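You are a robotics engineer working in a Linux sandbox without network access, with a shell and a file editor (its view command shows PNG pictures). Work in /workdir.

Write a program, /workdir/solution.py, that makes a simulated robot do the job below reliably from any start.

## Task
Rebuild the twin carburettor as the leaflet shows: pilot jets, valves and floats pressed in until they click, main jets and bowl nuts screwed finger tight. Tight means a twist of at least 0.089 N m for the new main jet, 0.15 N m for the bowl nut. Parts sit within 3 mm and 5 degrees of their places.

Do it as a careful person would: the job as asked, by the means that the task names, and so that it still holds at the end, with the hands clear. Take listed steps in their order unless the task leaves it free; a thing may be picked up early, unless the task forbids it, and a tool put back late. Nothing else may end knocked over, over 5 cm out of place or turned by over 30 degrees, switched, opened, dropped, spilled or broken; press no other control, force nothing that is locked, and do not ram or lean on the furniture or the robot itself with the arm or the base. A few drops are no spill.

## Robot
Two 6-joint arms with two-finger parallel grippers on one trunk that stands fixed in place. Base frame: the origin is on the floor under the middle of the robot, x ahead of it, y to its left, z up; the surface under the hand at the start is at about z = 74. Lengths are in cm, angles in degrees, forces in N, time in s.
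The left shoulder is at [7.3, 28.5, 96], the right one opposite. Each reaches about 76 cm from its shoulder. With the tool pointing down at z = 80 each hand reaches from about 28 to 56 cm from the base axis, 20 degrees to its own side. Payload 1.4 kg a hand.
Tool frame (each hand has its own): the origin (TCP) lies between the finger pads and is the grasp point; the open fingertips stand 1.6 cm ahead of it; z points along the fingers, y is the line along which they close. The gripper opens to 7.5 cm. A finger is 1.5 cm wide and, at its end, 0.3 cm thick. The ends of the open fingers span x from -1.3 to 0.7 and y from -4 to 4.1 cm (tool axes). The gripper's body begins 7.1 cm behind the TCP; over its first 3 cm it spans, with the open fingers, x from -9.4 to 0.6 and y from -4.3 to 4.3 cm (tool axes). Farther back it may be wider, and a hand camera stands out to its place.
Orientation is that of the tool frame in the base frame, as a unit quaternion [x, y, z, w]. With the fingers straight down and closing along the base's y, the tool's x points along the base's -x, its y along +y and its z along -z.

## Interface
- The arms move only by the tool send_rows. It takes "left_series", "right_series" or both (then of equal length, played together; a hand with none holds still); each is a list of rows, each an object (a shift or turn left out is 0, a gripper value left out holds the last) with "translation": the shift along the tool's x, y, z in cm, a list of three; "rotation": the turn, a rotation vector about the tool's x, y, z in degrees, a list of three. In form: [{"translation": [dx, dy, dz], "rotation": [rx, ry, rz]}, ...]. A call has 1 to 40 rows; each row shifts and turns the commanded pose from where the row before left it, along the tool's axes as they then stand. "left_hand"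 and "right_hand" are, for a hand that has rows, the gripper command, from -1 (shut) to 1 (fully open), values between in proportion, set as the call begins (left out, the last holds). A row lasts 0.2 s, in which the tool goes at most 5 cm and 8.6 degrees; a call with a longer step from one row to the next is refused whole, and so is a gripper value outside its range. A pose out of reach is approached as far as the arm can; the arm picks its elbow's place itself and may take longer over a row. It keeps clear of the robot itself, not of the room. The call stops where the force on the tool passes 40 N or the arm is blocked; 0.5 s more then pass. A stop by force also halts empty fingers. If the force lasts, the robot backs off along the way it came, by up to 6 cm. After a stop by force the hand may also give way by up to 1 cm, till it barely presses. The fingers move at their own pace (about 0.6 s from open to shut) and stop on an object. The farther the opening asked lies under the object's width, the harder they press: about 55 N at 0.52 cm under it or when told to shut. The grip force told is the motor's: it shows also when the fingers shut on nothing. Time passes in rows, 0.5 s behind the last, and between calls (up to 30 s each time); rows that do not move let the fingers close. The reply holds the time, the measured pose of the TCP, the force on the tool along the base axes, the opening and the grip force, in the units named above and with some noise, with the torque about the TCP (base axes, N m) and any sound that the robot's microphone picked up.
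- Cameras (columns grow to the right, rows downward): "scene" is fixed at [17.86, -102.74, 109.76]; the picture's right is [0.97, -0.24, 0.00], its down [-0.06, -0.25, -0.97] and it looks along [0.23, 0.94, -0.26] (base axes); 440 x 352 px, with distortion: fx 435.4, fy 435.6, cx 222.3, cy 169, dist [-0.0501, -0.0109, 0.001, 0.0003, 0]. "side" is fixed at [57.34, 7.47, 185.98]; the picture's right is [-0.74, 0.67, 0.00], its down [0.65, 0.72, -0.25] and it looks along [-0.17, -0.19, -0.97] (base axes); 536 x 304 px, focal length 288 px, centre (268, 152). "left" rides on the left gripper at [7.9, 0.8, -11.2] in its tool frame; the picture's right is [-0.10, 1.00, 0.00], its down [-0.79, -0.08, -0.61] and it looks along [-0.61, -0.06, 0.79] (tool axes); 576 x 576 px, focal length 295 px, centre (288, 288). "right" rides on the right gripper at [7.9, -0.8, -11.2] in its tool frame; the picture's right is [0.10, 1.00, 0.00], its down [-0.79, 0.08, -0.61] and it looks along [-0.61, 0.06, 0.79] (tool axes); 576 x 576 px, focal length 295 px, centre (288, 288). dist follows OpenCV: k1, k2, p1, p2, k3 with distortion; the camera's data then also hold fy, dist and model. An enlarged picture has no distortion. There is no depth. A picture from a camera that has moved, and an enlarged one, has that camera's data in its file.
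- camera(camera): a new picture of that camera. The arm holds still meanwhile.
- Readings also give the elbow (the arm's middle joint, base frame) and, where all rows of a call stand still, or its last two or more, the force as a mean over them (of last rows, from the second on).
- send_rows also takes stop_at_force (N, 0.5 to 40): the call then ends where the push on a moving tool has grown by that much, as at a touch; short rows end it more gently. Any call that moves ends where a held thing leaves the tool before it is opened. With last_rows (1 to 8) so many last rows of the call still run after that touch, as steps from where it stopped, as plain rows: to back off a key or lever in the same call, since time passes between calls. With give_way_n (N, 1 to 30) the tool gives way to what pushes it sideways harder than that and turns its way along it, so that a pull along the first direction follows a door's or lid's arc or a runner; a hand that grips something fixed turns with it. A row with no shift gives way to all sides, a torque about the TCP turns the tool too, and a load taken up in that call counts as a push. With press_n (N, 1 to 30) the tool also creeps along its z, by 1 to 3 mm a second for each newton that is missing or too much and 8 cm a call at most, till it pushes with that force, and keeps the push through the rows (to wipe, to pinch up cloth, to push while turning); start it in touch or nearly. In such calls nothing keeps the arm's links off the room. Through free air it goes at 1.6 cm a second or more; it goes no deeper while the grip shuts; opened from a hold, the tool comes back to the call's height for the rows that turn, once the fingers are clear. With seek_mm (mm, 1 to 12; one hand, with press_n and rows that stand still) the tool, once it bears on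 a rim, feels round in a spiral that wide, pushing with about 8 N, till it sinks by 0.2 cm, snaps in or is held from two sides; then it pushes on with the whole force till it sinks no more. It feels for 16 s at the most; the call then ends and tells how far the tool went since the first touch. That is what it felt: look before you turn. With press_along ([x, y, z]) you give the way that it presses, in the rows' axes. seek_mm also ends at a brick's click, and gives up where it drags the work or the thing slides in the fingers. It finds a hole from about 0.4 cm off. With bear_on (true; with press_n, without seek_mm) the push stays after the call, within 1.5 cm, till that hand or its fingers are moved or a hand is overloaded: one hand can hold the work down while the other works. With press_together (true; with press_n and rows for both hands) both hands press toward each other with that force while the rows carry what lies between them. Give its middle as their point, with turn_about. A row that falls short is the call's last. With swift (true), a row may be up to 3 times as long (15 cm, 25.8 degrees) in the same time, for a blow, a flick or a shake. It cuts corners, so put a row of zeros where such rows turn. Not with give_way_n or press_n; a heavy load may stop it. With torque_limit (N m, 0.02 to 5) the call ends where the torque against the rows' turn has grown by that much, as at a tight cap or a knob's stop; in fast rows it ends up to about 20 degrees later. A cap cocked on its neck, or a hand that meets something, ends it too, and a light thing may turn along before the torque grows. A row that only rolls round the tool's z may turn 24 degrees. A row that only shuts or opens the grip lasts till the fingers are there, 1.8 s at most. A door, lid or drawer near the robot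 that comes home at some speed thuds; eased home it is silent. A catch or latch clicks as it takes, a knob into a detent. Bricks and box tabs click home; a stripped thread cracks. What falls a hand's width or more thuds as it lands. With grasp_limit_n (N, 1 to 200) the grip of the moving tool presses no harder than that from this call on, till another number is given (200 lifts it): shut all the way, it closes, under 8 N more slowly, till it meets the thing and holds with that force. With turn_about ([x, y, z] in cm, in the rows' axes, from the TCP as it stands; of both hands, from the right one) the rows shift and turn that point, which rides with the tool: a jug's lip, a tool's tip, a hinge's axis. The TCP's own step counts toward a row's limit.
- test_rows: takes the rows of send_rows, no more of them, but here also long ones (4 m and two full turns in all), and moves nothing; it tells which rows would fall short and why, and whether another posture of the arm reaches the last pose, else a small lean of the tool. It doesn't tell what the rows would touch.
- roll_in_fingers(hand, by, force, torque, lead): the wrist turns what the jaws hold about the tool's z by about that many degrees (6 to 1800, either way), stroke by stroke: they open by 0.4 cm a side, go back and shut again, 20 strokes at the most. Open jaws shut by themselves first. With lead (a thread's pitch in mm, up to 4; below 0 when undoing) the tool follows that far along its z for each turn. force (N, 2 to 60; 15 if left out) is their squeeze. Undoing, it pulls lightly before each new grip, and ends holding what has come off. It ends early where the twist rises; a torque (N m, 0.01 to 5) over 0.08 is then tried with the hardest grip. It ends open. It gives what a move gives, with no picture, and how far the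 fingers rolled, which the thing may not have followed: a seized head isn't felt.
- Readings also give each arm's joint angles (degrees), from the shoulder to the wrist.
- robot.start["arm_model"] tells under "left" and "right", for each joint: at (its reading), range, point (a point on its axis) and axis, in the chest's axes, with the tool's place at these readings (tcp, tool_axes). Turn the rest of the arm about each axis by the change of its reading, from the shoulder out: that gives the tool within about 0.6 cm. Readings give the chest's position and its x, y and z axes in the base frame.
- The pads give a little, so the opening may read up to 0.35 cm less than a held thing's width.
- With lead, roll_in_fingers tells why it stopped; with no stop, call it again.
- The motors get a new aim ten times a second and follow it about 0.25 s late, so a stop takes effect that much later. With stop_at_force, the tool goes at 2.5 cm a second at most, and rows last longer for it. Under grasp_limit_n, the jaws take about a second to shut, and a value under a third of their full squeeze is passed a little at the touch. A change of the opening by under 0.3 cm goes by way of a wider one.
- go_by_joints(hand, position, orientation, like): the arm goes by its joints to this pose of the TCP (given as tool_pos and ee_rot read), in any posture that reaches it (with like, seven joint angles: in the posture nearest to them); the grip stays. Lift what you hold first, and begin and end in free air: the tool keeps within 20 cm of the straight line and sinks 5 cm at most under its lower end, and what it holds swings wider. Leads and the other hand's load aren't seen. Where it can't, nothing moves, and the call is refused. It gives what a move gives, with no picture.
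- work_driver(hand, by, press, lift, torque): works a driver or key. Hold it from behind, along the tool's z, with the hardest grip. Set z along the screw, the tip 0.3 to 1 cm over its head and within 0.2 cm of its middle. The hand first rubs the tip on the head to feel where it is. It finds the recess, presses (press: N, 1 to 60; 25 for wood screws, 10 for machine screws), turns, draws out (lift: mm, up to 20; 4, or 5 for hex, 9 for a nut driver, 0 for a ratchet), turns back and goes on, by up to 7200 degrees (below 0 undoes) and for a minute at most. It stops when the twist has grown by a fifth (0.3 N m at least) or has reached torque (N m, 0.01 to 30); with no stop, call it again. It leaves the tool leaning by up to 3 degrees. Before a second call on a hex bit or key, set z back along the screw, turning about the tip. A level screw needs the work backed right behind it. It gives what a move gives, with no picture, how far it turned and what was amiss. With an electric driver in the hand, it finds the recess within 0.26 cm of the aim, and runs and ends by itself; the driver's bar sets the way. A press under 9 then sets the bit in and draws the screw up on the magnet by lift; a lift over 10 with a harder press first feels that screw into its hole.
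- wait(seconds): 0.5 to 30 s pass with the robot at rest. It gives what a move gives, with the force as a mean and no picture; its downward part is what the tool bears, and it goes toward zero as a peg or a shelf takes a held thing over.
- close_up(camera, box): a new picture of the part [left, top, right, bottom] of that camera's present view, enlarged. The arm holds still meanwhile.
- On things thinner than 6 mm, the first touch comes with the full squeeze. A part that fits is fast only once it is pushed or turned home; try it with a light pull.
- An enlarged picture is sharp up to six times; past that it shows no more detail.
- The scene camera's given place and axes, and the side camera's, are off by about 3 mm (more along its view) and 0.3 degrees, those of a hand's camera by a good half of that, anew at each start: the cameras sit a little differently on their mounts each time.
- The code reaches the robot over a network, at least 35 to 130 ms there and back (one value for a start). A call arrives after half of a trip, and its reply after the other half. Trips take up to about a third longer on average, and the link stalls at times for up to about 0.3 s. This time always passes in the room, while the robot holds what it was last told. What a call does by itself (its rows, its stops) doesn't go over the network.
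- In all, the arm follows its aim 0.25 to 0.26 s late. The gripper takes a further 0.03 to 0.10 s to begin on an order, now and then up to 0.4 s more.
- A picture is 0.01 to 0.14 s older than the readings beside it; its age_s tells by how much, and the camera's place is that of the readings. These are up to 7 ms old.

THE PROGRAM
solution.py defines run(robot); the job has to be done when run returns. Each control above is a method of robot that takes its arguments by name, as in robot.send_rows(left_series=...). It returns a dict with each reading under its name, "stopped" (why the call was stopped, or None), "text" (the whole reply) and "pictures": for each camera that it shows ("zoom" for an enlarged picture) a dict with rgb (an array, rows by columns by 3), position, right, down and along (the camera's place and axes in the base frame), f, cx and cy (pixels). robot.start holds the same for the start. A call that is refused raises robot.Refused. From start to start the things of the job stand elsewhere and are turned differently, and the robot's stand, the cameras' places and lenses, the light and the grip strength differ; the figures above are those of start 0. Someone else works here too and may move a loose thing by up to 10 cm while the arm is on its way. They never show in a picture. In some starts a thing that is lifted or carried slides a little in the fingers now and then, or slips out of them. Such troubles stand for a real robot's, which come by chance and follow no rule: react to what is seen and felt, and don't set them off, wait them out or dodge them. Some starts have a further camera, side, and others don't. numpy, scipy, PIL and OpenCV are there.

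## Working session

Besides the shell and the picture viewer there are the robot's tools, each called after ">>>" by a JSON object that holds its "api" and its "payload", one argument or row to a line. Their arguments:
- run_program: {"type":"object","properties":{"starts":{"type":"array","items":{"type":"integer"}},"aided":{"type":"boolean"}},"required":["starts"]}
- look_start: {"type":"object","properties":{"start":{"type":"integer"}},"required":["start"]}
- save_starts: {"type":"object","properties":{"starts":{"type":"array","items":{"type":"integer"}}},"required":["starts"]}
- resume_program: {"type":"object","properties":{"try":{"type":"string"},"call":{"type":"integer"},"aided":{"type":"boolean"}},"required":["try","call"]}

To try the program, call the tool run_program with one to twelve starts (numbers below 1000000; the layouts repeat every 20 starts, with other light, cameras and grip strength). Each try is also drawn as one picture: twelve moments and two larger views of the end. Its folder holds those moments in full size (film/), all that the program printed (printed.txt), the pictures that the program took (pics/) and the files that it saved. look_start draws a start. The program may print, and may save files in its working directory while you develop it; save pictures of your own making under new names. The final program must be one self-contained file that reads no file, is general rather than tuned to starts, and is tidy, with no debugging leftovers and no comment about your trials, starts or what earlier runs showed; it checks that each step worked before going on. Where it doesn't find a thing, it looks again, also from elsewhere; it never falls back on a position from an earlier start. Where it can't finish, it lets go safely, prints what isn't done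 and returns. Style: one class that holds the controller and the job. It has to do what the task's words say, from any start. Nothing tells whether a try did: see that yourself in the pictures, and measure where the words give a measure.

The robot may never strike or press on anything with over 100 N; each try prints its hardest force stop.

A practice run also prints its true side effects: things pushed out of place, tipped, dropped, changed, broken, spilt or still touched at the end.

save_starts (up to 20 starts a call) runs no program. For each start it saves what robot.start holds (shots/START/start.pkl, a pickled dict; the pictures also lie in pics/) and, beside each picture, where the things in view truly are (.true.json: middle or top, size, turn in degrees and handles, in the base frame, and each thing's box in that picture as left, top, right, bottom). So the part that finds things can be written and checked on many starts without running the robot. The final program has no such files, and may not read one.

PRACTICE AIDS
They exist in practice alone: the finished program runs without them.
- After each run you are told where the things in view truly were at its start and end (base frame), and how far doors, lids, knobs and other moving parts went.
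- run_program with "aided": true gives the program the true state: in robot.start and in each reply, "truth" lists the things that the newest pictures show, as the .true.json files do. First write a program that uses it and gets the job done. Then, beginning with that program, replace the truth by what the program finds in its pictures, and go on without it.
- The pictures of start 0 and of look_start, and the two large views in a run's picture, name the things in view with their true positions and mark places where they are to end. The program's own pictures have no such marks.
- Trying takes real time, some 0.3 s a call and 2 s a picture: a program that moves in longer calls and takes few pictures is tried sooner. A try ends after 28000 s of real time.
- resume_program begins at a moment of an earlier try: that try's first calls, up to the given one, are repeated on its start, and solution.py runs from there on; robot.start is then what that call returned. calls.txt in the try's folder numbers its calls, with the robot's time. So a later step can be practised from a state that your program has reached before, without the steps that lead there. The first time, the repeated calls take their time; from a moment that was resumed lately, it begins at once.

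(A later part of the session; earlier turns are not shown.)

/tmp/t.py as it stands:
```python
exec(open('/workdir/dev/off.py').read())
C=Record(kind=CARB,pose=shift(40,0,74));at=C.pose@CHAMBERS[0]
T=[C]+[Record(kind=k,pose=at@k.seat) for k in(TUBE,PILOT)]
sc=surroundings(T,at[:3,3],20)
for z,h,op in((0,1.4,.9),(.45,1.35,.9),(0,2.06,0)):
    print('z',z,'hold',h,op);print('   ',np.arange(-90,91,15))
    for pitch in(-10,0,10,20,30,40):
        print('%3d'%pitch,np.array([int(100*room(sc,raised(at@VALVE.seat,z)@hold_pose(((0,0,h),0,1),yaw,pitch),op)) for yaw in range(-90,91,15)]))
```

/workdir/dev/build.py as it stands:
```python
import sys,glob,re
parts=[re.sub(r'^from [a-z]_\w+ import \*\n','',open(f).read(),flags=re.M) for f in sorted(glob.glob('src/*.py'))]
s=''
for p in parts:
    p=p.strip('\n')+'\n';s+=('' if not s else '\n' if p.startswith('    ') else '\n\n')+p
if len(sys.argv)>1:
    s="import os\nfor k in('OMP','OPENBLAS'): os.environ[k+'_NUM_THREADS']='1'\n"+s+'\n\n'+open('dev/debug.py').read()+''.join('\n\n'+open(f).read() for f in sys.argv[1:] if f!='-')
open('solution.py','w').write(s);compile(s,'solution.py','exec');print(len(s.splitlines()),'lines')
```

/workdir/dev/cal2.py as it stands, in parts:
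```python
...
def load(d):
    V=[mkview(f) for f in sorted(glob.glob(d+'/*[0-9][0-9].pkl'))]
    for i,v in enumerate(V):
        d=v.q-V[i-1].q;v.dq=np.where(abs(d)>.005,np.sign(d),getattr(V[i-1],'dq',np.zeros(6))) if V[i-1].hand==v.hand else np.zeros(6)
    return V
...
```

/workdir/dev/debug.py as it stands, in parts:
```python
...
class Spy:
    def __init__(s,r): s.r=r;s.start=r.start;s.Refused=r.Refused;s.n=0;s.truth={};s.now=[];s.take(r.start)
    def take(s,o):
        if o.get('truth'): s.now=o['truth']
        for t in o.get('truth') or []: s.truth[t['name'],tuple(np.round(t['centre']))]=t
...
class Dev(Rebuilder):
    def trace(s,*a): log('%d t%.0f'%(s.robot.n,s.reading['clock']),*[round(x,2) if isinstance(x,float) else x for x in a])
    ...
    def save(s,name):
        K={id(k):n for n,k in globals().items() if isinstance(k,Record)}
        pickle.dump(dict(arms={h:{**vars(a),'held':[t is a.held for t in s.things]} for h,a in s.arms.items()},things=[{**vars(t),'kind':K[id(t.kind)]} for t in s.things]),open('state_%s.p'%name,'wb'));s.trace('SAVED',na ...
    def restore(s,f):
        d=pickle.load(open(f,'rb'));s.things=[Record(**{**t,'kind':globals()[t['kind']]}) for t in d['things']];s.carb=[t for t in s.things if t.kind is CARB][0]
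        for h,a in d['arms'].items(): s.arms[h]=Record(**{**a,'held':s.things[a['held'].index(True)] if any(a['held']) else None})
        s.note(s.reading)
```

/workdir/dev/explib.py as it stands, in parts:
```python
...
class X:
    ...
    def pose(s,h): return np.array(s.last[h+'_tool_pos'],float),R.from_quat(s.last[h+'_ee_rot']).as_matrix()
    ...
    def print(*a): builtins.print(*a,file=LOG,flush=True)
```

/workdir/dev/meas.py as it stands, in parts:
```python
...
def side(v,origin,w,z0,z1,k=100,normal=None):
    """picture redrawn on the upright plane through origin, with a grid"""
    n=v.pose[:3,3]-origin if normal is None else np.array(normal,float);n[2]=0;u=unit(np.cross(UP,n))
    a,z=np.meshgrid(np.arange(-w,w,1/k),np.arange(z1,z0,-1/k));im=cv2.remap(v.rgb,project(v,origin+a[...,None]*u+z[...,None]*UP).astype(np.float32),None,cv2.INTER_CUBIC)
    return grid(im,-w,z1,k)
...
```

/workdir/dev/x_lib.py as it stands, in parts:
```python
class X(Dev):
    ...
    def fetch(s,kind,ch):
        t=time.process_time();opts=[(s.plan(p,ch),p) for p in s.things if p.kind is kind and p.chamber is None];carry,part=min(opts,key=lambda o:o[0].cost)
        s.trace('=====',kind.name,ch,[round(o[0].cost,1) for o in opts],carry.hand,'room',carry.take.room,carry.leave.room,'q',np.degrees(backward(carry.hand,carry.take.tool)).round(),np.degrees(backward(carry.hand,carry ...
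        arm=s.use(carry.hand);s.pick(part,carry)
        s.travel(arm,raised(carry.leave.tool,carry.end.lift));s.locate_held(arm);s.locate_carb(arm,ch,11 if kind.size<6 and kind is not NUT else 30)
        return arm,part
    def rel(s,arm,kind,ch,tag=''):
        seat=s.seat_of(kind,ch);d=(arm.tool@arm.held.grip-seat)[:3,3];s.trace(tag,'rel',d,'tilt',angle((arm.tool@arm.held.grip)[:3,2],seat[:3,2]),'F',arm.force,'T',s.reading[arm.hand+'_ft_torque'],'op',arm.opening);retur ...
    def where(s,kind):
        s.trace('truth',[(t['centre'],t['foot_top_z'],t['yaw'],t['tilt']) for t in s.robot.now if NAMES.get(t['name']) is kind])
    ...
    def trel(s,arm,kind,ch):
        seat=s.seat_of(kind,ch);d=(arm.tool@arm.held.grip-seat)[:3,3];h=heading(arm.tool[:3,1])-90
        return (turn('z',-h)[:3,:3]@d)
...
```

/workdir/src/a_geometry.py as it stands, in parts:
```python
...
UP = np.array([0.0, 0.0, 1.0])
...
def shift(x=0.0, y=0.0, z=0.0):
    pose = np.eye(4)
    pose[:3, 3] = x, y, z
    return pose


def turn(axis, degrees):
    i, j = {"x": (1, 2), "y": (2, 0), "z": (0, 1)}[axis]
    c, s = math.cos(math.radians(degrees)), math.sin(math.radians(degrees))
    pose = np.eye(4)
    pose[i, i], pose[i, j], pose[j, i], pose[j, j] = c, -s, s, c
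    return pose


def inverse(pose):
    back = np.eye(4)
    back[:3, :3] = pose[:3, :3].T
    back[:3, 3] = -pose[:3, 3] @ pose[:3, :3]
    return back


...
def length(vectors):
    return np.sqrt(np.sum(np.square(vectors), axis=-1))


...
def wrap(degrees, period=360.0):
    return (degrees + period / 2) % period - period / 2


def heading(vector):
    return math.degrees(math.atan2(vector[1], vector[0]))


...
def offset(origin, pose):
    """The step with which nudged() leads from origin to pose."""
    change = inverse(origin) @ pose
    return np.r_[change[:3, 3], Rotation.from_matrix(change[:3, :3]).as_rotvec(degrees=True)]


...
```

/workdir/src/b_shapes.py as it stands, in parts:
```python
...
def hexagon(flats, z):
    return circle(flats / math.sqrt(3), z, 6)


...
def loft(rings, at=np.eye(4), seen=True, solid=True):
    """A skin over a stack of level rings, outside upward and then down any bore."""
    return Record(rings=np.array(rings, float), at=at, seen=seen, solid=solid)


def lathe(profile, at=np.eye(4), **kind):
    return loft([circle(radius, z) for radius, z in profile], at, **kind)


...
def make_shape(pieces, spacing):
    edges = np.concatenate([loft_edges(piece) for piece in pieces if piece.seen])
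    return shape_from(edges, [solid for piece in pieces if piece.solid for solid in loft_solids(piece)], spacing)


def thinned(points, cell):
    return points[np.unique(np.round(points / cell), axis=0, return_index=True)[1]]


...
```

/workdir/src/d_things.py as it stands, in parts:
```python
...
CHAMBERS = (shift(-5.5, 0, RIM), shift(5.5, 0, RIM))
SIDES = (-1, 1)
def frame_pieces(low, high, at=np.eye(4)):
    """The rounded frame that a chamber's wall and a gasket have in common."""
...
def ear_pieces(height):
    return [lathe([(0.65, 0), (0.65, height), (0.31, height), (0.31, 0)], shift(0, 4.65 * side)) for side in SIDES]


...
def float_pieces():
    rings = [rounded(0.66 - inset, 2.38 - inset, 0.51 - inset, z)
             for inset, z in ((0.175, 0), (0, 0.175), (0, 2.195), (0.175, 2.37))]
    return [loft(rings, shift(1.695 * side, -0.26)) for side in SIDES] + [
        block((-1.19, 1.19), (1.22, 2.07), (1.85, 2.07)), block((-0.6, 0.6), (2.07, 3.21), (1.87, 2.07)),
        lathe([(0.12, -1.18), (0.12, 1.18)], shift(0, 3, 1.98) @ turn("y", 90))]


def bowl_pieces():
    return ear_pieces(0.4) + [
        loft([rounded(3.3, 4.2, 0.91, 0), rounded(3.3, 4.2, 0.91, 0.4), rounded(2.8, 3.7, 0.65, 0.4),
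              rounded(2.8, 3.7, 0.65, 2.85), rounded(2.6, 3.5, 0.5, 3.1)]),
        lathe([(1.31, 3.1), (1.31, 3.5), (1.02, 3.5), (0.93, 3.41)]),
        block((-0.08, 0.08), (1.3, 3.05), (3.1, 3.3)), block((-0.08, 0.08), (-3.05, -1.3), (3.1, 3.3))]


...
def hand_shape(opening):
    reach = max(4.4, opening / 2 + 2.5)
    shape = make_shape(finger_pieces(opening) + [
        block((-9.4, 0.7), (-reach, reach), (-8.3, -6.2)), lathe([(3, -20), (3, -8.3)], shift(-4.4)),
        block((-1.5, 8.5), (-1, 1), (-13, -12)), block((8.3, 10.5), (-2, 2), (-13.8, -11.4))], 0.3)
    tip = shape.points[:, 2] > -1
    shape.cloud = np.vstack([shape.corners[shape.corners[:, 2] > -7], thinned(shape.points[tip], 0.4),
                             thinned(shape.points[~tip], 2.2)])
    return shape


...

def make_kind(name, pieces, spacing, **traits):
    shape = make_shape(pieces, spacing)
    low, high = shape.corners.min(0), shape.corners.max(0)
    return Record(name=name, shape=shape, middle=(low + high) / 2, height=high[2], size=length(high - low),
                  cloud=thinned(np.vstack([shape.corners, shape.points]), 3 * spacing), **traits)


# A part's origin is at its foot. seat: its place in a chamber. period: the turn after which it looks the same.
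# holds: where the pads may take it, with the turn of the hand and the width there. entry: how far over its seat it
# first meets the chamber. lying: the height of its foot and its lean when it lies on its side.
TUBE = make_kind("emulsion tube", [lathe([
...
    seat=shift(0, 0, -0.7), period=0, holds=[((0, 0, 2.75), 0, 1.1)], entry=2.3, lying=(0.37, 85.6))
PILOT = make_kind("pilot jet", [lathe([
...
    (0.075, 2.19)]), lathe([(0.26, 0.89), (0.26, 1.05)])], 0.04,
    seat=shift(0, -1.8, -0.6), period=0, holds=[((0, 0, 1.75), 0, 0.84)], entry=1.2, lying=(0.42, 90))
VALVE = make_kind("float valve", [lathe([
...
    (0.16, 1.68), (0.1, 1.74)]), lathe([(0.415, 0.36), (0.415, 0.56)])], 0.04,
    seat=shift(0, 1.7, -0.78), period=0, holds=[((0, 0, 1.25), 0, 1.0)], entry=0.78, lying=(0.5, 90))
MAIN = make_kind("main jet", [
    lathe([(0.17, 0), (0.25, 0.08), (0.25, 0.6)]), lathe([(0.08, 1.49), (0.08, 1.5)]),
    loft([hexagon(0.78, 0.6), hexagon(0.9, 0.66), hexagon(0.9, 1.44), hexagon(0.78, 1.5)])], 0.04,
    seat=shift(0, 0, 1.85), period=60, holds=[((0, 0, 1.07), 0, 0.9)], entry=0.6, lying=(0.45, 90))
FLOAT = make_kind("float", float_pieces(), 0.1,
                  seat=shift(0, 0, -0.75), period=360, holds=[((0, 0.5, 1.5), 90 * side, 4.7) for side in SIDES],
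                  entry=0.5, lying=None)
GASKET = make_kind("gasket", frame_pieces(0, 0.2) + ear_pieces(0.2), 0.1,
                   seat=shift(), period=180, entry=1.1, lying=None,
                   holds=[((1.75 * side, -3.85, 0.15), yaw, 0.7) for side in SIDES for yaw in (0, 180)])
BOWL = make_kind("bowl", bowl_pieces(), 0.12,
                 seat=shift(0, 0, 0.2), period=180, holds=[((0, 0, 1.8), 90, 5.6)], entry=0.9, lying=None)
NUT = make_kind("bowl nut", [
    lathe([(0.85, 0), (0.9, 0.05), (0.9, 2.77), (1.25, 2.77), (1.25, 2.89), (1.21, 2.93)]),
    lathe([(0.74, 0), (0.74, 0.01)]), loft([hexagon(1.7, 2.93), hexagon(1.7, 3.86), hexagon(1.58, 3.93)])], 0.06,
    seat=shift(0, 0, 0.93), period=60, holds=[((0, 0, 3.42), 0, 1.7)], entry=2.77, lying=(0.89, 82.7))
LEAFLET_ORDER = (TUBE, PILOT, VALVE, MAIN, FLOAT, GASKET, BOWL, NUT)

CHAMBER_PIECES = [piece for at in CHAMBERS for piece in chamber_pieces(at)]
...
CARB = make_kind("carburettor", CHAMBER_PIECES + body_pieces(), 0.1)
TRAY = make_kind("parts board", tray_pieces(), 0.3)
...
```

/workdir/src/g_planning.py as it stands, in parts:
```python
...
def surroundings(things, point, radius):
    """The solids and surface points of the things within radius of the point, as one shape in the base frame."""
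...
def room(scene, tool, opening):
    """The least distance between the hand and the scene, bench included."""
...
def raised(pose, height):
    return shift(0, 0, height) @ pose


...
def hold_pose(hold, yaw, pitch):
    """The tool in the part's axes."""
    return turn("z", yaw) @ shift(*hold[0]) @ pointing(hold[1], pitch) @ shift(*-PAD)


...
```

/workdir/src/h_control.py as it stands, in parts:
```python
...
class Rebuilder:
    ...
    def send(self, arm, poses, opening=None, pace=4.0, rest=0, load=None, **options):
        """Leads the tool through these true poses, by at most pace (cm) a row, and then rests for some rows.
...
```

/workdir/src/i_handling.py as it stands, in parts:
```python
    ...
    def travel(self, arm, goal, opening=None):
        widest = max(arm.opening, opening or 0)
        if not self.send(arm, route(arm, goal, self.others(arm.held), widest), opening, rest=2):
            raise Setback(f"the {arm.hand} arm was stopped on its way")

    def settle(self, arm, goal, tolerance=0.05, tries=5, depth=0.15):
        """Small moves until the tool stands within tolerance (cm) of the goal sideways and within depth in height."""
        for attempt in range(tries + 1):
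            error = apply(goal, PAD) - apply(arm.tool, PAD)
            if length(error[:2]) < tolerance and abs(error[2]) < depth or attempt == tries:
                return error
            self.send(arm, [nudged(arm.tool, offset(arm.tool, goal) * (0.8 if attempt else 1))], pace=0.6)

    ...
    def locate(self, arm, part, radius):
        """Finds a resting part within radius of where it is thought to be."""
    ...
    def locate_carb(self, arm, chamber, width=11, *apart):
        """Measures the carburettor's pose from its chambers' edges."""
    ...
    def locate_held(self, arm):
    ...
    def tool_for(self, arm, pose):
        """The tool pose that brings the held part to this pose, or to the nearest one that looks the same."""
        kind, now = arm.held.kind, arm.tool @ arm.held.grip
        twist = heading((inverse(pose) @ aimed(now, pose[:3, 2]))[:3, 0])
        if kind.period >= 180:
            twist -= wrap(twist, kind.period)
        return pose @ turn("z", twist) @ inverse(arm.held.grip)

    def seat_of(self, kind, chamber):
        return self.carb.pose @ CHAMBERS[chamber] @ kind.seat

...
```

```bash
cd /workdir && python - <<'E'
p='src/d_things.py';s=open(p).read()
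s=s.replace('''(-13.8, -11.4))], 0.3)
    tip = shape.points[:, 2] > -1
    shape.cloud = np.vstack([shape.corners[shape.corners[:, 2] > -7], thinned(shape.points[tip], 0.4),
''','''(-13.8, -11.4))], 0.15)
    tip = shape.points[:, 2] > -0.4
    shape.cloud = np.vstack([shape.corners[shape.corners[:, 2] > -7], shape.points[tip],
''')
s=s.replace("cloud=thinned(np.vstack([shape.corners, shape.points]), 3 * spacing)","cloud=thinned(np.vstack([shape.corners, shape.points[shape.sharp]]), 3 * spacing)")
s=s.replace("holds=[((0, 0, 1.25), 0, 1.0)]","holds=[((0, 0, 1.32), 0, 1.0)]")
open(p,'w').write(s)
E
python /tmp/t.py | sed -n 9,16p
cat > dev/x4.py <<'E'
def yaw_of(arm): return heading(arm.tool[:3,1])-90
def run(robot):
    r=Spy(robot);s=X(r);s.restore('/workdir/runs/015_start7/state_valve.p');arm=s.arms['left']
    part=[t for t in s.things if t.kind is VALVE and t.chamber==0][0]
    T=raised(s.seat_of(VALVE,0),.5)@hold_pose(((0,0,2.06),0,0),0,10)
    s.travel(arm,raised(T,1.5),0.1);s.locate_carb(arm,0,8);s.trace('settle',s.settle(arm,raised(T,.3)))
    s.sounds=''
    for F in(1,3,5,7,9,12,15):
        s.send(arm,[T if F==1 else arm.tool],pace=.3,rest=3,load=(-F*UP,0));s.trace('PRESS',F,(arm.tool-T)[:3,3],arm.force)
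        if s.sounds: break
    s.send(arm,[arm.tool,raised(T,2.5)],pace=.6,rest=1);s.locate_carb(arm,0);part.pose=s.seat_of(VALVE,0);s.locate(arm,part,.3);s.trace('SEATED',offset(s.seat_of(VALVE,0),part.pose));s.where(VALVE)
    arm,part=s.fetch(MAIN,0)
    seat=s.seat_of(MAIN,0);axis=shift(*seat[:3,3])
    spin=lambda T,a: axis@turn('z',a)@inverse(axis)@T
    s.trace('j6',np.degrees(arm.joints))
    a=math.degrees(arm.joints[5])+100;s.send(arm,[spin(arm.tool,a*i/30) for i in range(1,31)],rest=2);s.trace('j6',np.degrees(arm.joints))
    s.locate_carb(arm,0);s.settle(arm,s.tool_for(arm,raised(s.seat_of(MAIN,0),1.1)),.1,2,.2);s.locate_carb(arm,0,8)
    seat=s.seat_of(MAIN,0);axis=shift(*seat[:3,3])
    s.settle(arm,s.tool_for(arm,raised(seat,.85)));s.rel(arm,MAIN,0,'hover');s.save('main')
    s.send(arm,[s.tool_for(arm,raised(seat,.4))],pace=.2);s.rel(arm,MAIN,0,'down')
    for i in range(2): s.send(arm,[arm.tool],pace=.2,rest=2,load=(-3*UP,0));s.rel(arm,MAIN,0,'bear')
    y0=yaw_of(arm);T0=s.tool_for(arm,seat)
    for i in range(1,10):
        z=s.trel(arm,MAIN,0)[2]
        s.send(arm,[raised(spin(T0,-20*(i-1)-5*k),z) for k in range(1,5)],rest=2,load=(-3*UP,0));s.rel(arm,MAIN,0,'turn %d %.1f'%(20*i,wrap(y0-yaw_of(arm)-90)+90))
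    s.locate_held(arm);s.where(MAIN);s.save('stroke')
E
python dev/build.py dev/x_lib.py dev/x4.py
```

```text
z 0.45 hold 1.35 0.9
    [-90 -75 -60 -45 -30 -15   0  15  30  45  60  75  90]
-10 [-13 -22 -31 -17  -1  16  14 -14   1   4  -7  -3  -2]
  0 [ -9 -29 -21 -21   0  17  17  -4   1  18   5  -3   0]
 10 [ -7 -31 -31 -20   4  19  18  -1   1  -1  15   8   3]
 20 [  7 -11 -21 -14   7  21  12  12  -2 -17  -7   4   9]
 30 [  6  13   0  -3  11   9  10  16  -2 -28 -28 -18   4]
 40 [ -7   2  15  12   4  -7   7  18  -3 -25 -20 -26  -2]
1190 lines
```

>>> {"api": "resume_program", "payload": {
  "try": "015_start7",
  "call": 190,
  "aided": true
}}

```text
start 7: the program crashed; ended at 301 s after 0 calls; force stops 0; side effects: none; picture: runs/016_start7/film.png
truly, at the start (base frame, cm): twin carburettor middle [41.0, -6.0, 80.2], turned -90.0 degrees; emulsion tube middle [32.2, 10.4, 76.4], turned -70.0 degrees; bowl gasket middle [42.8, 14.0, 75.9], turned -90.0 degrees; carburettor bowl middle [33.0, 30.5, 76.3], turned 82.0 degrees; emulsion tube middle [35.5, -25.1, 76.4], turned -136.0 degrees; bowl gasket middle [42.8, -36.0, 75.9], turned -90.0 degrees; carburettor bowl middle [46.5, -24.7, 76.5], turned 149.0 degrees; new main jet middle [27.2, 21.2, 77.5], turned -90.0 degrees; new pilot jet middle [46.2, 7.3, 75.1], turned -138.0 degrees; float valve middle [22.9, 20.3, 74.9], turned 72.0 degrees; carburettor float middle [27.4, 5.1, 75.2], turned -168.0 degrees; bowl nut middle [34.4, 19.1, 76.7], turned -107.0 degrees; new main jet middle [27.2, -28.8, 77.5], turned -90.0 degrees; new pilot jet middle [42.0, -42.1, 75.1], turned 106.0 degrees; float valve middle [22.4, -29.2, 74.9], turned 61.0 degrees; carburettor float middle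 [38.5, -49.5, 75.2], turned 135.0 degrees
truly, at the end (base frame, cm): twin carburettor middle [41.0, -6.0, 80.2], turned -90.0 degrees; emulsion tube middle [41.0, -0.5, 85.7], turned 130.0 degrees; bowl gasket middle [42.8, 14.0, 75.9], turned -90.0 degrees; carburettor bowl middle [33.0, 30.5, 76.3], turned 82.0 degrees; emulsion tube middle [35.5, -25.1, 76.4], turned -136.0 degrees; bowl gasket middle [42.8, -36.0, 75.9], turned -90.0 degrees; carburettor bowl middle [46.5, -24.7, 76.5], turned 149.0 degrees; new main jet middle [27.2, 21.2, 77.5], turned -90.0 degrees; new pilot jet middle [39.2, -0.5, 85.3], turned 45.0 degrees; float valve middle [42.7, -0.5, 85.4], turned 18.0 degrees; carburettor float middle [27.4, 5.1, 75.2], turned -168.0 degrees; bowl nut middle [34.4, 19.1, 76.7], turned -107.0 degrees; new main jet middle [27.2, -28.8, 77.5], turned -90.0 degrees; new pilot jet middle [42.0, -42.1, 75.1], turned 106.0 degrees; float valve middle [22.4, -29.2, 74.9], turned 61.0 degrees; carburettor float middle [38.5, -49.5, 75.2], turned 135.0 degrees
Traceback (most recent call last):
  File "solution.py", line 1167, in run
    r=Spy(robot);s=X(r);s.restore('/workdir/runs/015_start7/state_valve.p');arm=s.arms['left']
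                   ~^^^
  File "solution.py", line 836, in __init__
    arm.mount = arm.given_mount = inverse(arm.read) @ camera_pose(robot.start["pictures"][arm.hand])
                                                                  ~~~~~~~~~~~~~~~~~~~~~~~^^^^^^^^^^
KeyError: 'left'
```

```bash
cd /workdir && for d in runs/016_*; do echo $d; egrep -v 'locate|carb \[' $d/log.txt | cut -c1-200; tail -3 $d/printed.txt; tail -2 $d/calls.txt | cut -c1-100; done
```

```text
runs/016_start7
    arm.mount = arm.given_mount = inverse(arm.read) @ camera_pose(robot.start["pictures"][arm.hand])
                                                                  ~~~~~~~~~~~~~~~~~~~~~~~^^^^^^^^^^
KeyError: 'left'
189 300.4 s close_up
```

```bash
cd /workdir && python - <<'E'
p='dev/debug.py';s=open(p).read()
s=s.replace("    def __init__(s,r): s.r=r;s.start=r.start;s.Refused=r.Refused;s.n=0;s.truth={};s.now=[];s.take(r.start)\n","""    def __init__(s,r,n=0):
        s.r=r;s.start=r.start;s.Refused=r.Refused;s.n=n;s.truth={};s.now=[];s.take(r.start)
        if n: s.start={**s.wait(seconds=.5),'pictures':pickle.load(open('/workdir/shots/0/start.pkl','rb'))['pictures']}
""")
open(p,'w').write(s)
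E
sed -i 's/r=Spy(robot);/r=Spy(robot,190);/' dev/x4.py; python dev/build.py dev/x_lib.py dev/x4.py
```

```text
1192 lines
```

>>> {"api": "resume_program", "payload": {
  "try": "015_start7",
  "call": 190,
  "aided": true
}}

```text
start 7: the program ran to its end; ended at 373 s after 56 calls; force stops 0; side effects: cb main0 is still touched; picture: runs/017_start7/film.png
truly, at the start (base frame, cm): twin carburettor middle [41.0, -6.0, 80.2], turned -90.0 degrees; emulsion tube middle [32.2, 10.4, 76.4], turned -70.0 degrees; bowl gasket middle [42.8, 14.0, 75.9], turned -90.0 degrees; carburettor bowl middle [33.0, 30.5, 76.3], turned 82.0 degrees; emulsion tube middle [35.5, -25.1, 76.4], turned -136.0 degrees; bowl gasket middle [42.8, -36.0, 75.9], turned -90.0 degrees; carburettor bowl middle [46.5, -24.7, 76.5], turned 149.0 degrees; new main jet middle [27.2, 21.2, 77.5], turned -90.0 degrees; new pilot jet middle [46.2, 7.3, 75.1], turned -138.0 degrees; float valve middle [22.9, 20.3, 74.9], turned 72.0 degrees; carburettor float middle [27.4, 5.1, 75.2], turned -168.0 degrees; bowl nut middle [34.4, 19.1, 76.7], turned -107.0 degrees; new main jet middle [27.2, -28.8, 77.5], turned -90.0 degrees; new pilot jet middle [42.0, -42.1, 75.1], turned 106.0 degrees; float valve middle [22.4, -29.2, 74.9], turned 61.0 degrees; carburettor float middle [38.5, -49.5, 75.2], turned 135.0 degrees
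truly, at the end (base frame, cm): twin carburettor middle [41.0, -6.0, 80.2], turned -90.0 degrees; emulsion tube middle [41.0, -0.5, 85.7], turned 130.0 degrees; bowl gasket middle [42.8, 14.0, 75.9], turned -90.0 degrees; carburettor bowl middle [33.0, 30.5, 76.3], turned 82.0 degrees; emulsion tube middle [35.5, -25.1, 76.4], turned -136.0 degrees; bowl gasket middle [42.8, -36.0, 75.9], turned -90.0 degrees; carburettor bowl middle [46.5, -24.7, 76.5], turned 149.0 degrees; new main jet middle [41.0, -0.5, 87.6], turned -163.0 degrees; new pilot jet middle [39.2, -0.5, 85.3], turned 45.0 degrees; float valve middle [42.6, -0.3, 85.2], turned 19.0 degrees; carburettor float middle [27.4, 5.1, 75.2], turned -168.0 degrees; bowl nut middle [34.4, 19.1, 76.7], turned -107.0 degrees; new main jet middle [27.2, -28.8, 77.5], turned -90.0 degrees; new pilot jet middle [42.0, -42.1, 75.1], turned 106.0 degrees; float valve middle [22.4, -29.2, 74.9], turned 61.0 degrees; carburettor float middle [38.5, -49.5, 75.2], turned 135.0 degrees
```

```bash
cd /workdir && for d in runs/017_*; do echo $d; egrep -v 'locate|carb \[' $d/log.txt | cut -c1-200; tail -3 $d/printed.txt; tail -2 $d/calls.txt | cut -c1-100; done
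```

```text
runs/017_start7
198 t311 settle [-0.01 -0.05 -0.01]
199 t312 PRESS 1 [-0.03  0.09  0.07] [-1.05  0.99 -0.49]
200 t314 PRESS 3 [-0.09  0.11 -0.22] [ 1.41 -1.42  2.34]
201 t316 PRESS 5 [-0.12  0.1  -0.28] [-1.17  0.8   3.33]
202 t318 PRESS 7 [-0.12  0.14 -0.32] [-0.39  0.8   4.94]
203 t320 PRESS 9 [-0.29  0.36 -0.48] [-0.62  0.58  7.3 ]
204 t322 PRESS 12 [-0.35  0.46 -0.62] [ 0.67 -0.42 11.19]
205 t324 PRESS 15 [-0.37  0.53 -0.71] [-0.05  0.53 12.58]
208 t328 SEATED [ 0.  0.  0. -0. -0.  0.]
208 t328 truth [([42.6, -0.3, 85.2], [84.2, 86.2], 19.0, 17), ([22.4, -29.2, 74.9], [74.0, 75.7], 61.0, 0)]
208 t328 ===== main jet 0 [np.float64(7.6), np.float64(8.5)] left room 0.15 0.06 q [-33.  11.  51.  28.  -0.  57.] [-47.  41. -21.  70.   0. 103.] cpu 0.15
218 t340 pick [-0.03  0.04  0.02]
219 t342 shut 0.8 39.1
222 t347 held [-0.03 -0.03  0.01] [ 0.25 -0.5   0.22] share 0.72 len 6.6
223 t347 j6 [-46.95  40.86 -26.18  73.85  -0.67 104.33]
224 t350 j6 [-45.38  59.41 -59.68  88.28  -0.68  38.45]
233 t357 hover rel [0.04 0.17 1.12] tilt 0.61 F [-0.9  0.4  0.5] T [0.0, 0.01, 0.0] op 0.8
233 t357 SAVED main
234 t358 down rel [0.14 0.01 0.32] tilt 0.26 F [ 4.  -3.2  1.9] T [0.1, 0.12, -0.02] op 0.8
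235 t360 bear rel [0.07 0.03 0.22] tilt 0.37 F [-1.56  1.42  2.48] T [0.0, 0.03, 0.01] op 0.8
236 t362 bear rel [ 0.04 -0.03  0.21] tilt 0.62 F [ 1.13 -1.37  4.08] T [-0.08, -0.05, -0.02] op 0.8
237 t363 turn 20 19.9 rel [ 0.05 -0.04  0.21] tilt 0.33 F [ 1.04 -1.57  4.07] T [-0.08, 0.0, -0.02] op 0.8
238 t365 turn 40 39.7 rel [ 0.04 -0.04  0.19] tilt 0.38 F [0.77 0.05 3.31] T [0.05, 0.03, -0.02] op 0.8
239 t367 turn 60 59.8 rel [0.07 0.08 0.16] tilt 0.22 F [ 1.07 -0.37  3.5 ] T [-0.07, 0.06, 0.0] op 0.8
240 t369 turn 80 80.0 rel [-0.03 -0.07  0.15] tilt 0.1 F [0.32 0.37 2.53] T [0.0, -0.05, -0.01] op 0.8
241 t370 turn 100 80.7 rel [-0.02 -0.1   0.17] tilt 0.21 F [ 1.6 -1.   3.7] T [0.0, -0.03, 0.06] op 0.8
242 t371 turn 120 80.6 rel [ 0.02 -0.05  0.18] tilt 0.27 F [ 1.  -0.5  3.4] T [-0.02, 0.02, 0.02] op 0.8
243 t372 turn 140 80.6 rel [-0.01 -0.06  0.18] tilt 0.3 F [ 1.1 -0.4  2.5] T [-0.01, 0.04, 0.0] op 0.8
244 t372 turn 160 80.8 rel [-0.02 -0.03  0.17] tilt 0.28 F [0.8 1.5 1.7] T [-0.06, -0.09, 0.01] op 0.8
245 t373 turn 180 81.1 rel [-0.   -0.07  0.19] tilt 0.86 F [1.8 0.1 2.6] T [-0.05, 0.02, 0.0] op 0.8
246 t373 held [ 0.02 -0.    0.05] [ 0.32 -0.55  0.06] share 0.78 len 6.6
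246 t373 truth [([41.0, -0.5, 87.6], [86.9, 88.4], -163.0, 0), ([27.2, -28.8, 77.5], [76.8, 78.3], -90.0, 0)]
246 t373 SAVED stroke
245 373.2 s send_rows
246 373.3 s close_up
```

```bash
cd /workdir && python - <<'E'
p='src/d_things.py';s=open(p).read()
a=s.index("def make_kind");b=s.index("LEAFLET_ORDER")
s=s[:a]+'''def make_kind(name, pieces, spacing, **traits):
    shape = make_shape(pieces, spacing)
    low, high = shape.corners.min(0), shape.corners.max(0)
    usual = {"period": 0, "pins": [(0, 0, 0)], "squeeze": 30, "push": 0, "twist": 0, "thread": 0, "lying": None}
    return Record(name=name, pieces=pieces, shape=shape, middle=(low + high) / 2, height=high[2],
                  size=length(high - low), **{**usual, **traits},
                  cloud=thinned(np.vstack([shape.corners, shape.points[shape.sharp]]), 3 * spacing))


# A part's origin is at its foot. seat: its place in a chamber. period: the turn after which it looks the same.
# holds: where the pads may take it, with the turn of the hand and the width there. pins: the points that have to
# meet the chamber's holes, dowels or forks. entry: how far over its seat they first do. squeeze: the grip (N).
# push: the most that may be needed to click it in (N). twist: the torque that screws it tight, with a margin (N m).
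# thread: how far over its seat the thread begins. lying: the height of its foot and its lean on its side.
TUBE = make_kind("emulsion tube", [lathe([
    (0.26, 0), (0.375, 0.12), (0.375, 2.3), (0.55, 2.3), (0.55, 2.44), (0.52, 2.47), (0.55, 2.5), (0.55, 3.155),
    (0.52, 3.2), (0.375, 3.2), (0.275, 3.1)])], 0.04,
    seat=shift(0, 0, -0.7), holds=[((0, 0, 2.75), 0, 1.1)], entry=2.3, lying=(0.37, 85.6))
PILOT = make_kind("pilot jet", [lathe([
    (0.14, 0), (0.24, 0.1), (0.24, 1.2), (0.382, 1.2), (0.422, 1.24), (0.422, 2.155), (0.382, 2.2), (0.075, 2.2),
    (0.075, 2.19)]), lathe([(0.26, 0.89), (0.26, 1.05)])], 0.04,
    seat=shift(0, -1.8, -0.6), holds=[((0, 0, 1.78), 0, 0.84)], entry=1.2, push=18, lying=(0.42, 90))
VALVE = make_kind("float valve", [lathe([
    (0.28, 0), (0.4, 0.12), (0.4, 0.78), (0.46, 0.78), (0.5, 0.82), (0.5, 1.54), (0.46, 1.58), (0.16, 1.58),
    (0.16, 1.68), (0.1, 1.74)]), lathe([(0.415, 0.36), (0.415, 0.56)])], 0.04,
    seat=shift(0, 1.7, -0.78), holds=[((0, 0, 1.38), 0, 1.0)], entry=0.78, push=26, lying=(0.5, 90))
MAIN = make_kind("main jet", [
    lathe([(0.17, 0), (0.25, 0.08), (0.25, 0.6)]), lathe([(0.08, 1.49), (0.08, 1.5)]),
    loft([hexagon(0.78, 0.6), hexagon(0.9, 0.66), hexagon(0.9, 1.44), hexagon(0.78, 1.5)])], 0.04,
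    seat=shift(0, 0, 1.9), period=60, holds=[((0, 0, 1.12), 0, 0.9)], entry=0.6, twist=0.2, thread=0.2,
    lying=(0.45, 90))
FLOAT = make_kind("float", float_pieces(), 0.1, seat=shift(0, 0, -0.75), period=360, entry=0.4, push=18,
                  holds=[((0, 1.0, 1.4), 90 * side, 4.7) for side in SIDES], pins=[(0.95 * side, 3, 1.98) for side in SIDES])
GASKET = make_kind("gasket", frame_pieces(0, 0.2) + ear_pieces(0.2), 0.1, seat=shift(), period=180, entry=1.1,
                   holds=[((1.6 * side, -3.85, 0.15), yaw, 0.7) for side in SIDES for yaw in (0, 180)],
                   pins=[(0, 4.65 * side, 0) for side in SIDES], squeeze=15)
BOWL = make_kind("bowl", bowl_pieces(), 0.12, seat=shift(0, 0, 0.2), period=180, entry=0.9,
                 holds=[((0, 0, 1.8), 90, 5.6)], pins=[(0, 4.65 * side, 0) for side in SIDES])
NUT = make_kind("bowl nut", [
    lathe([(0.85, 0), (0.9, 0.05), (0.9, 2.77), (1.25, 2.77), (1.25, 2.89), (1.21, 2.93)]),
    lathe([(0.74, 0), (0.74, 0.01)]), loft([hexagon(1.7, 2.93), hexagon(1.7, 3.86), hexagon(1.58, 3.93)])], 0.06,
    seat=shift(0, 0, 0.93), period=60, holds=[((0, 0, 3.45), 0, 1.7)], entry=2.77, twist=0.3, thread=0.3,
    lying=(0.89, 82.7))
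'''+s[b:]
s+='''

@functools.lru_cache(maxsize=2)
def assembly(seated):
    """The chambers with their large parts, given as pairs of the leaflet's step and the chamber."""
    return make_shape(CHAMBER_PIECES + [
        loft(piece.rings, CHAMBERS[chamber] @ LEAFLET_ORDER[step].seat @ piece.at, piece.seen, piece.solid)
        for step, chamber in seated for piece in LEAFLET_ORDER[step].pieces], 0.08)
'''
open(p,'w').write(s)
E
cat > /tmp/t.py <<'E'
exec(open('/workdir/dev/off.py').read())
C=Record(kind=CARB,pose=shift(40,0,74));at=C.pose@CHAMBERS[0]
T=[C]+[Record(kind=k,pose=at@k.seat) for k in(TUBE,PILOT,VALVE,MAIN,FLOAT)]
sc=surroundings(T,at[:3,3],20)
G=shift(40,0,75.8);tr=surroundings([Record(kind=TRAY,pose=G@shift(-5,-5.8,-1.8))],G[:3,3],20)
print('pitch',range(-20,51,10))
for h in GASKET.holds+[((2.95,y,.15),a,.7) for y in(-2.7,2.7) for a in(90,-90)]+[((0,0,.15),90,6.6),((0,-4.8,.15),90,1.3),((0,-4.8,.15),-90,1.3)]:
    print(h,'tray',np.array([int(100*room(tr,G@hold_pose(h,0,p),h[2]+.8)) for p in range(-20,51,10)]))
    for yaw in(0,180): print('     seat',yaw,*[np.array([int(100*room(sc,raised(at,z)@hold_pose(h,yaw,p),h[2]+.2)) for p in range(-20,51,10)]) for z in(0,.4)])
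E
python /tmp/t.py
```

```text
pitch range(-20, 51, 10)
((-1.6, -3.85, 0.15), 0, 0.7) tray [-18 -18 -17 -18 -18 -19 -19 -20]
     seat 0 [-20 -24  -9   7   7   8   8   8] [-18  -8  14  17  13  12  11   8]
     seat 180 [-20 -24 -18 -18 -16 -18 -14  -5] [-18 -18 -16 -16 -16 -16 -11  -5]
((-1.6, -3.85, 0.15), 180, 0.7) tray [-18 -18 -17 -18 -18 -18 -20 -20]
     seat 0 [ -4   6   7   7   8   8   2 -13] [14 18 22 17 13 12 11  4]
     seat 180 [ -6  -6  -6 -16 -19 -17 -18 -17] [ -6  -6  -5 -11 -15 -17 -18 -17]
((1.6, -3.85, 0.15), 0, 0.7) tray [-18 -18 -17 -18 -18 -19 -19 -20]
     seat 0 [ -4   2   6   7   8   7   2 -16] [14 18 22 17 13 12 11  6]
     seat 180 [ -6  -6  -8 -15 -18 -17 -17 -17] [ -6  -6  -5  -9 -15 -17 -17 -17]
((1.6, -3.85, 0.15), 180, 0.7) tray [-18 -18 -17 -18 -18 -18 -20 -20]
     seat 0 [-20 -24  -5   7   7   7   8   8] [-19  -7  13  17  13  12  11   8]
     seat 180 [-20 -24 -18 -18 -16 -18 -14  -5] [-19 -18 -16 -16 -16 -16 -11  -5]
((2.95, -2.7, 0.15), 90, 0.7) tray [-24 -20 -17 -20 -24 -28 -32 -32]
     seat 0 [-36 -29 -23 -20 -19 -16 -14 -11] [-30 -23 -17 -14 -14 -14 -10  -7]
     seat 180 [-36 -29 -23 -19 -17  -8   2   2] [-30 -23 -17 -15  -9  -1   9   9]
((2.95, -2.7, 0.15), -90, 0.7) tray [-24 -20 -17 -20 -24 -28 -32 -32]
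     seat 0 [ -7 -14 -23 -26 -26 -30 -34 -36] [ -7 -13 -17 -18 -21 -23 -26 -31]
     seat 180 [ -6  -5   2  -7 -22 -30 -34 -36] [ 14  13   6   0 -11 -19 -26 -31]
((2.95, 2.7, 0.15), 90, 0.7) tray [-24 -20 -17 -20 -24 -28 -32 -54]
     seat 0 [ -6  -5   2  -6 -20 -30 -34 -36] [ 14  16  11   0  -9 -21 -28 -30]
     seat 180 [ -7 -14 -22 -25 -28 -30 -34 -36] [ -7 -12 -16 -20 -20 -22 -28 -30]
((2.95, 2.7, 0.15), -90, 0.7) tray [-24 -20 -17 -20 -24 -28 -32 -32]
     seat 0 [-36 -29 -23 -19 -17  -8   5   2] [-31 -23 -17 -14  -9  -1   9   9]
     seat 180 [-36 -29 -23 -19 -17 -16 -15 -11] [-31 -23 -17 -15 -15 -14 -11  -7]
((0, 0, 0.15), 90, 6.6) tray [ 47  69  82  77  72  69  67 -82]
     seat 0 [7 7 8 7 7 8 7 8] [14 18 22 17 13 12 11  9]
     seat 180 [7 7 8 7 7 8 7 8] [14 18 22 17 13 12 11  9]
((0, -4.8, 0.15), 90, 1.3) tray [27 29 54 69 72 69 67 67]
     seat 0 [-29 -12   0   6   9  10   9   9] [-18   5  26  23  20  18  15  13]
     seat 180 [-28 -10 -10  -1   9  10   9   9] [-13  -7   0   8  20  18  15  13]
((0, -4.8, 0.15), -90, 1.3) tray [74 78 82 77 58 69 64 51]
     seat 0 [ 9  9  8  7  8  7  5 -9] [19 23 24 22 17 14 12 13]
     seat 180 [  9   9   8   7   8   5 -18 -18] [19 23 24 22 17 14 -1 -3]
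```

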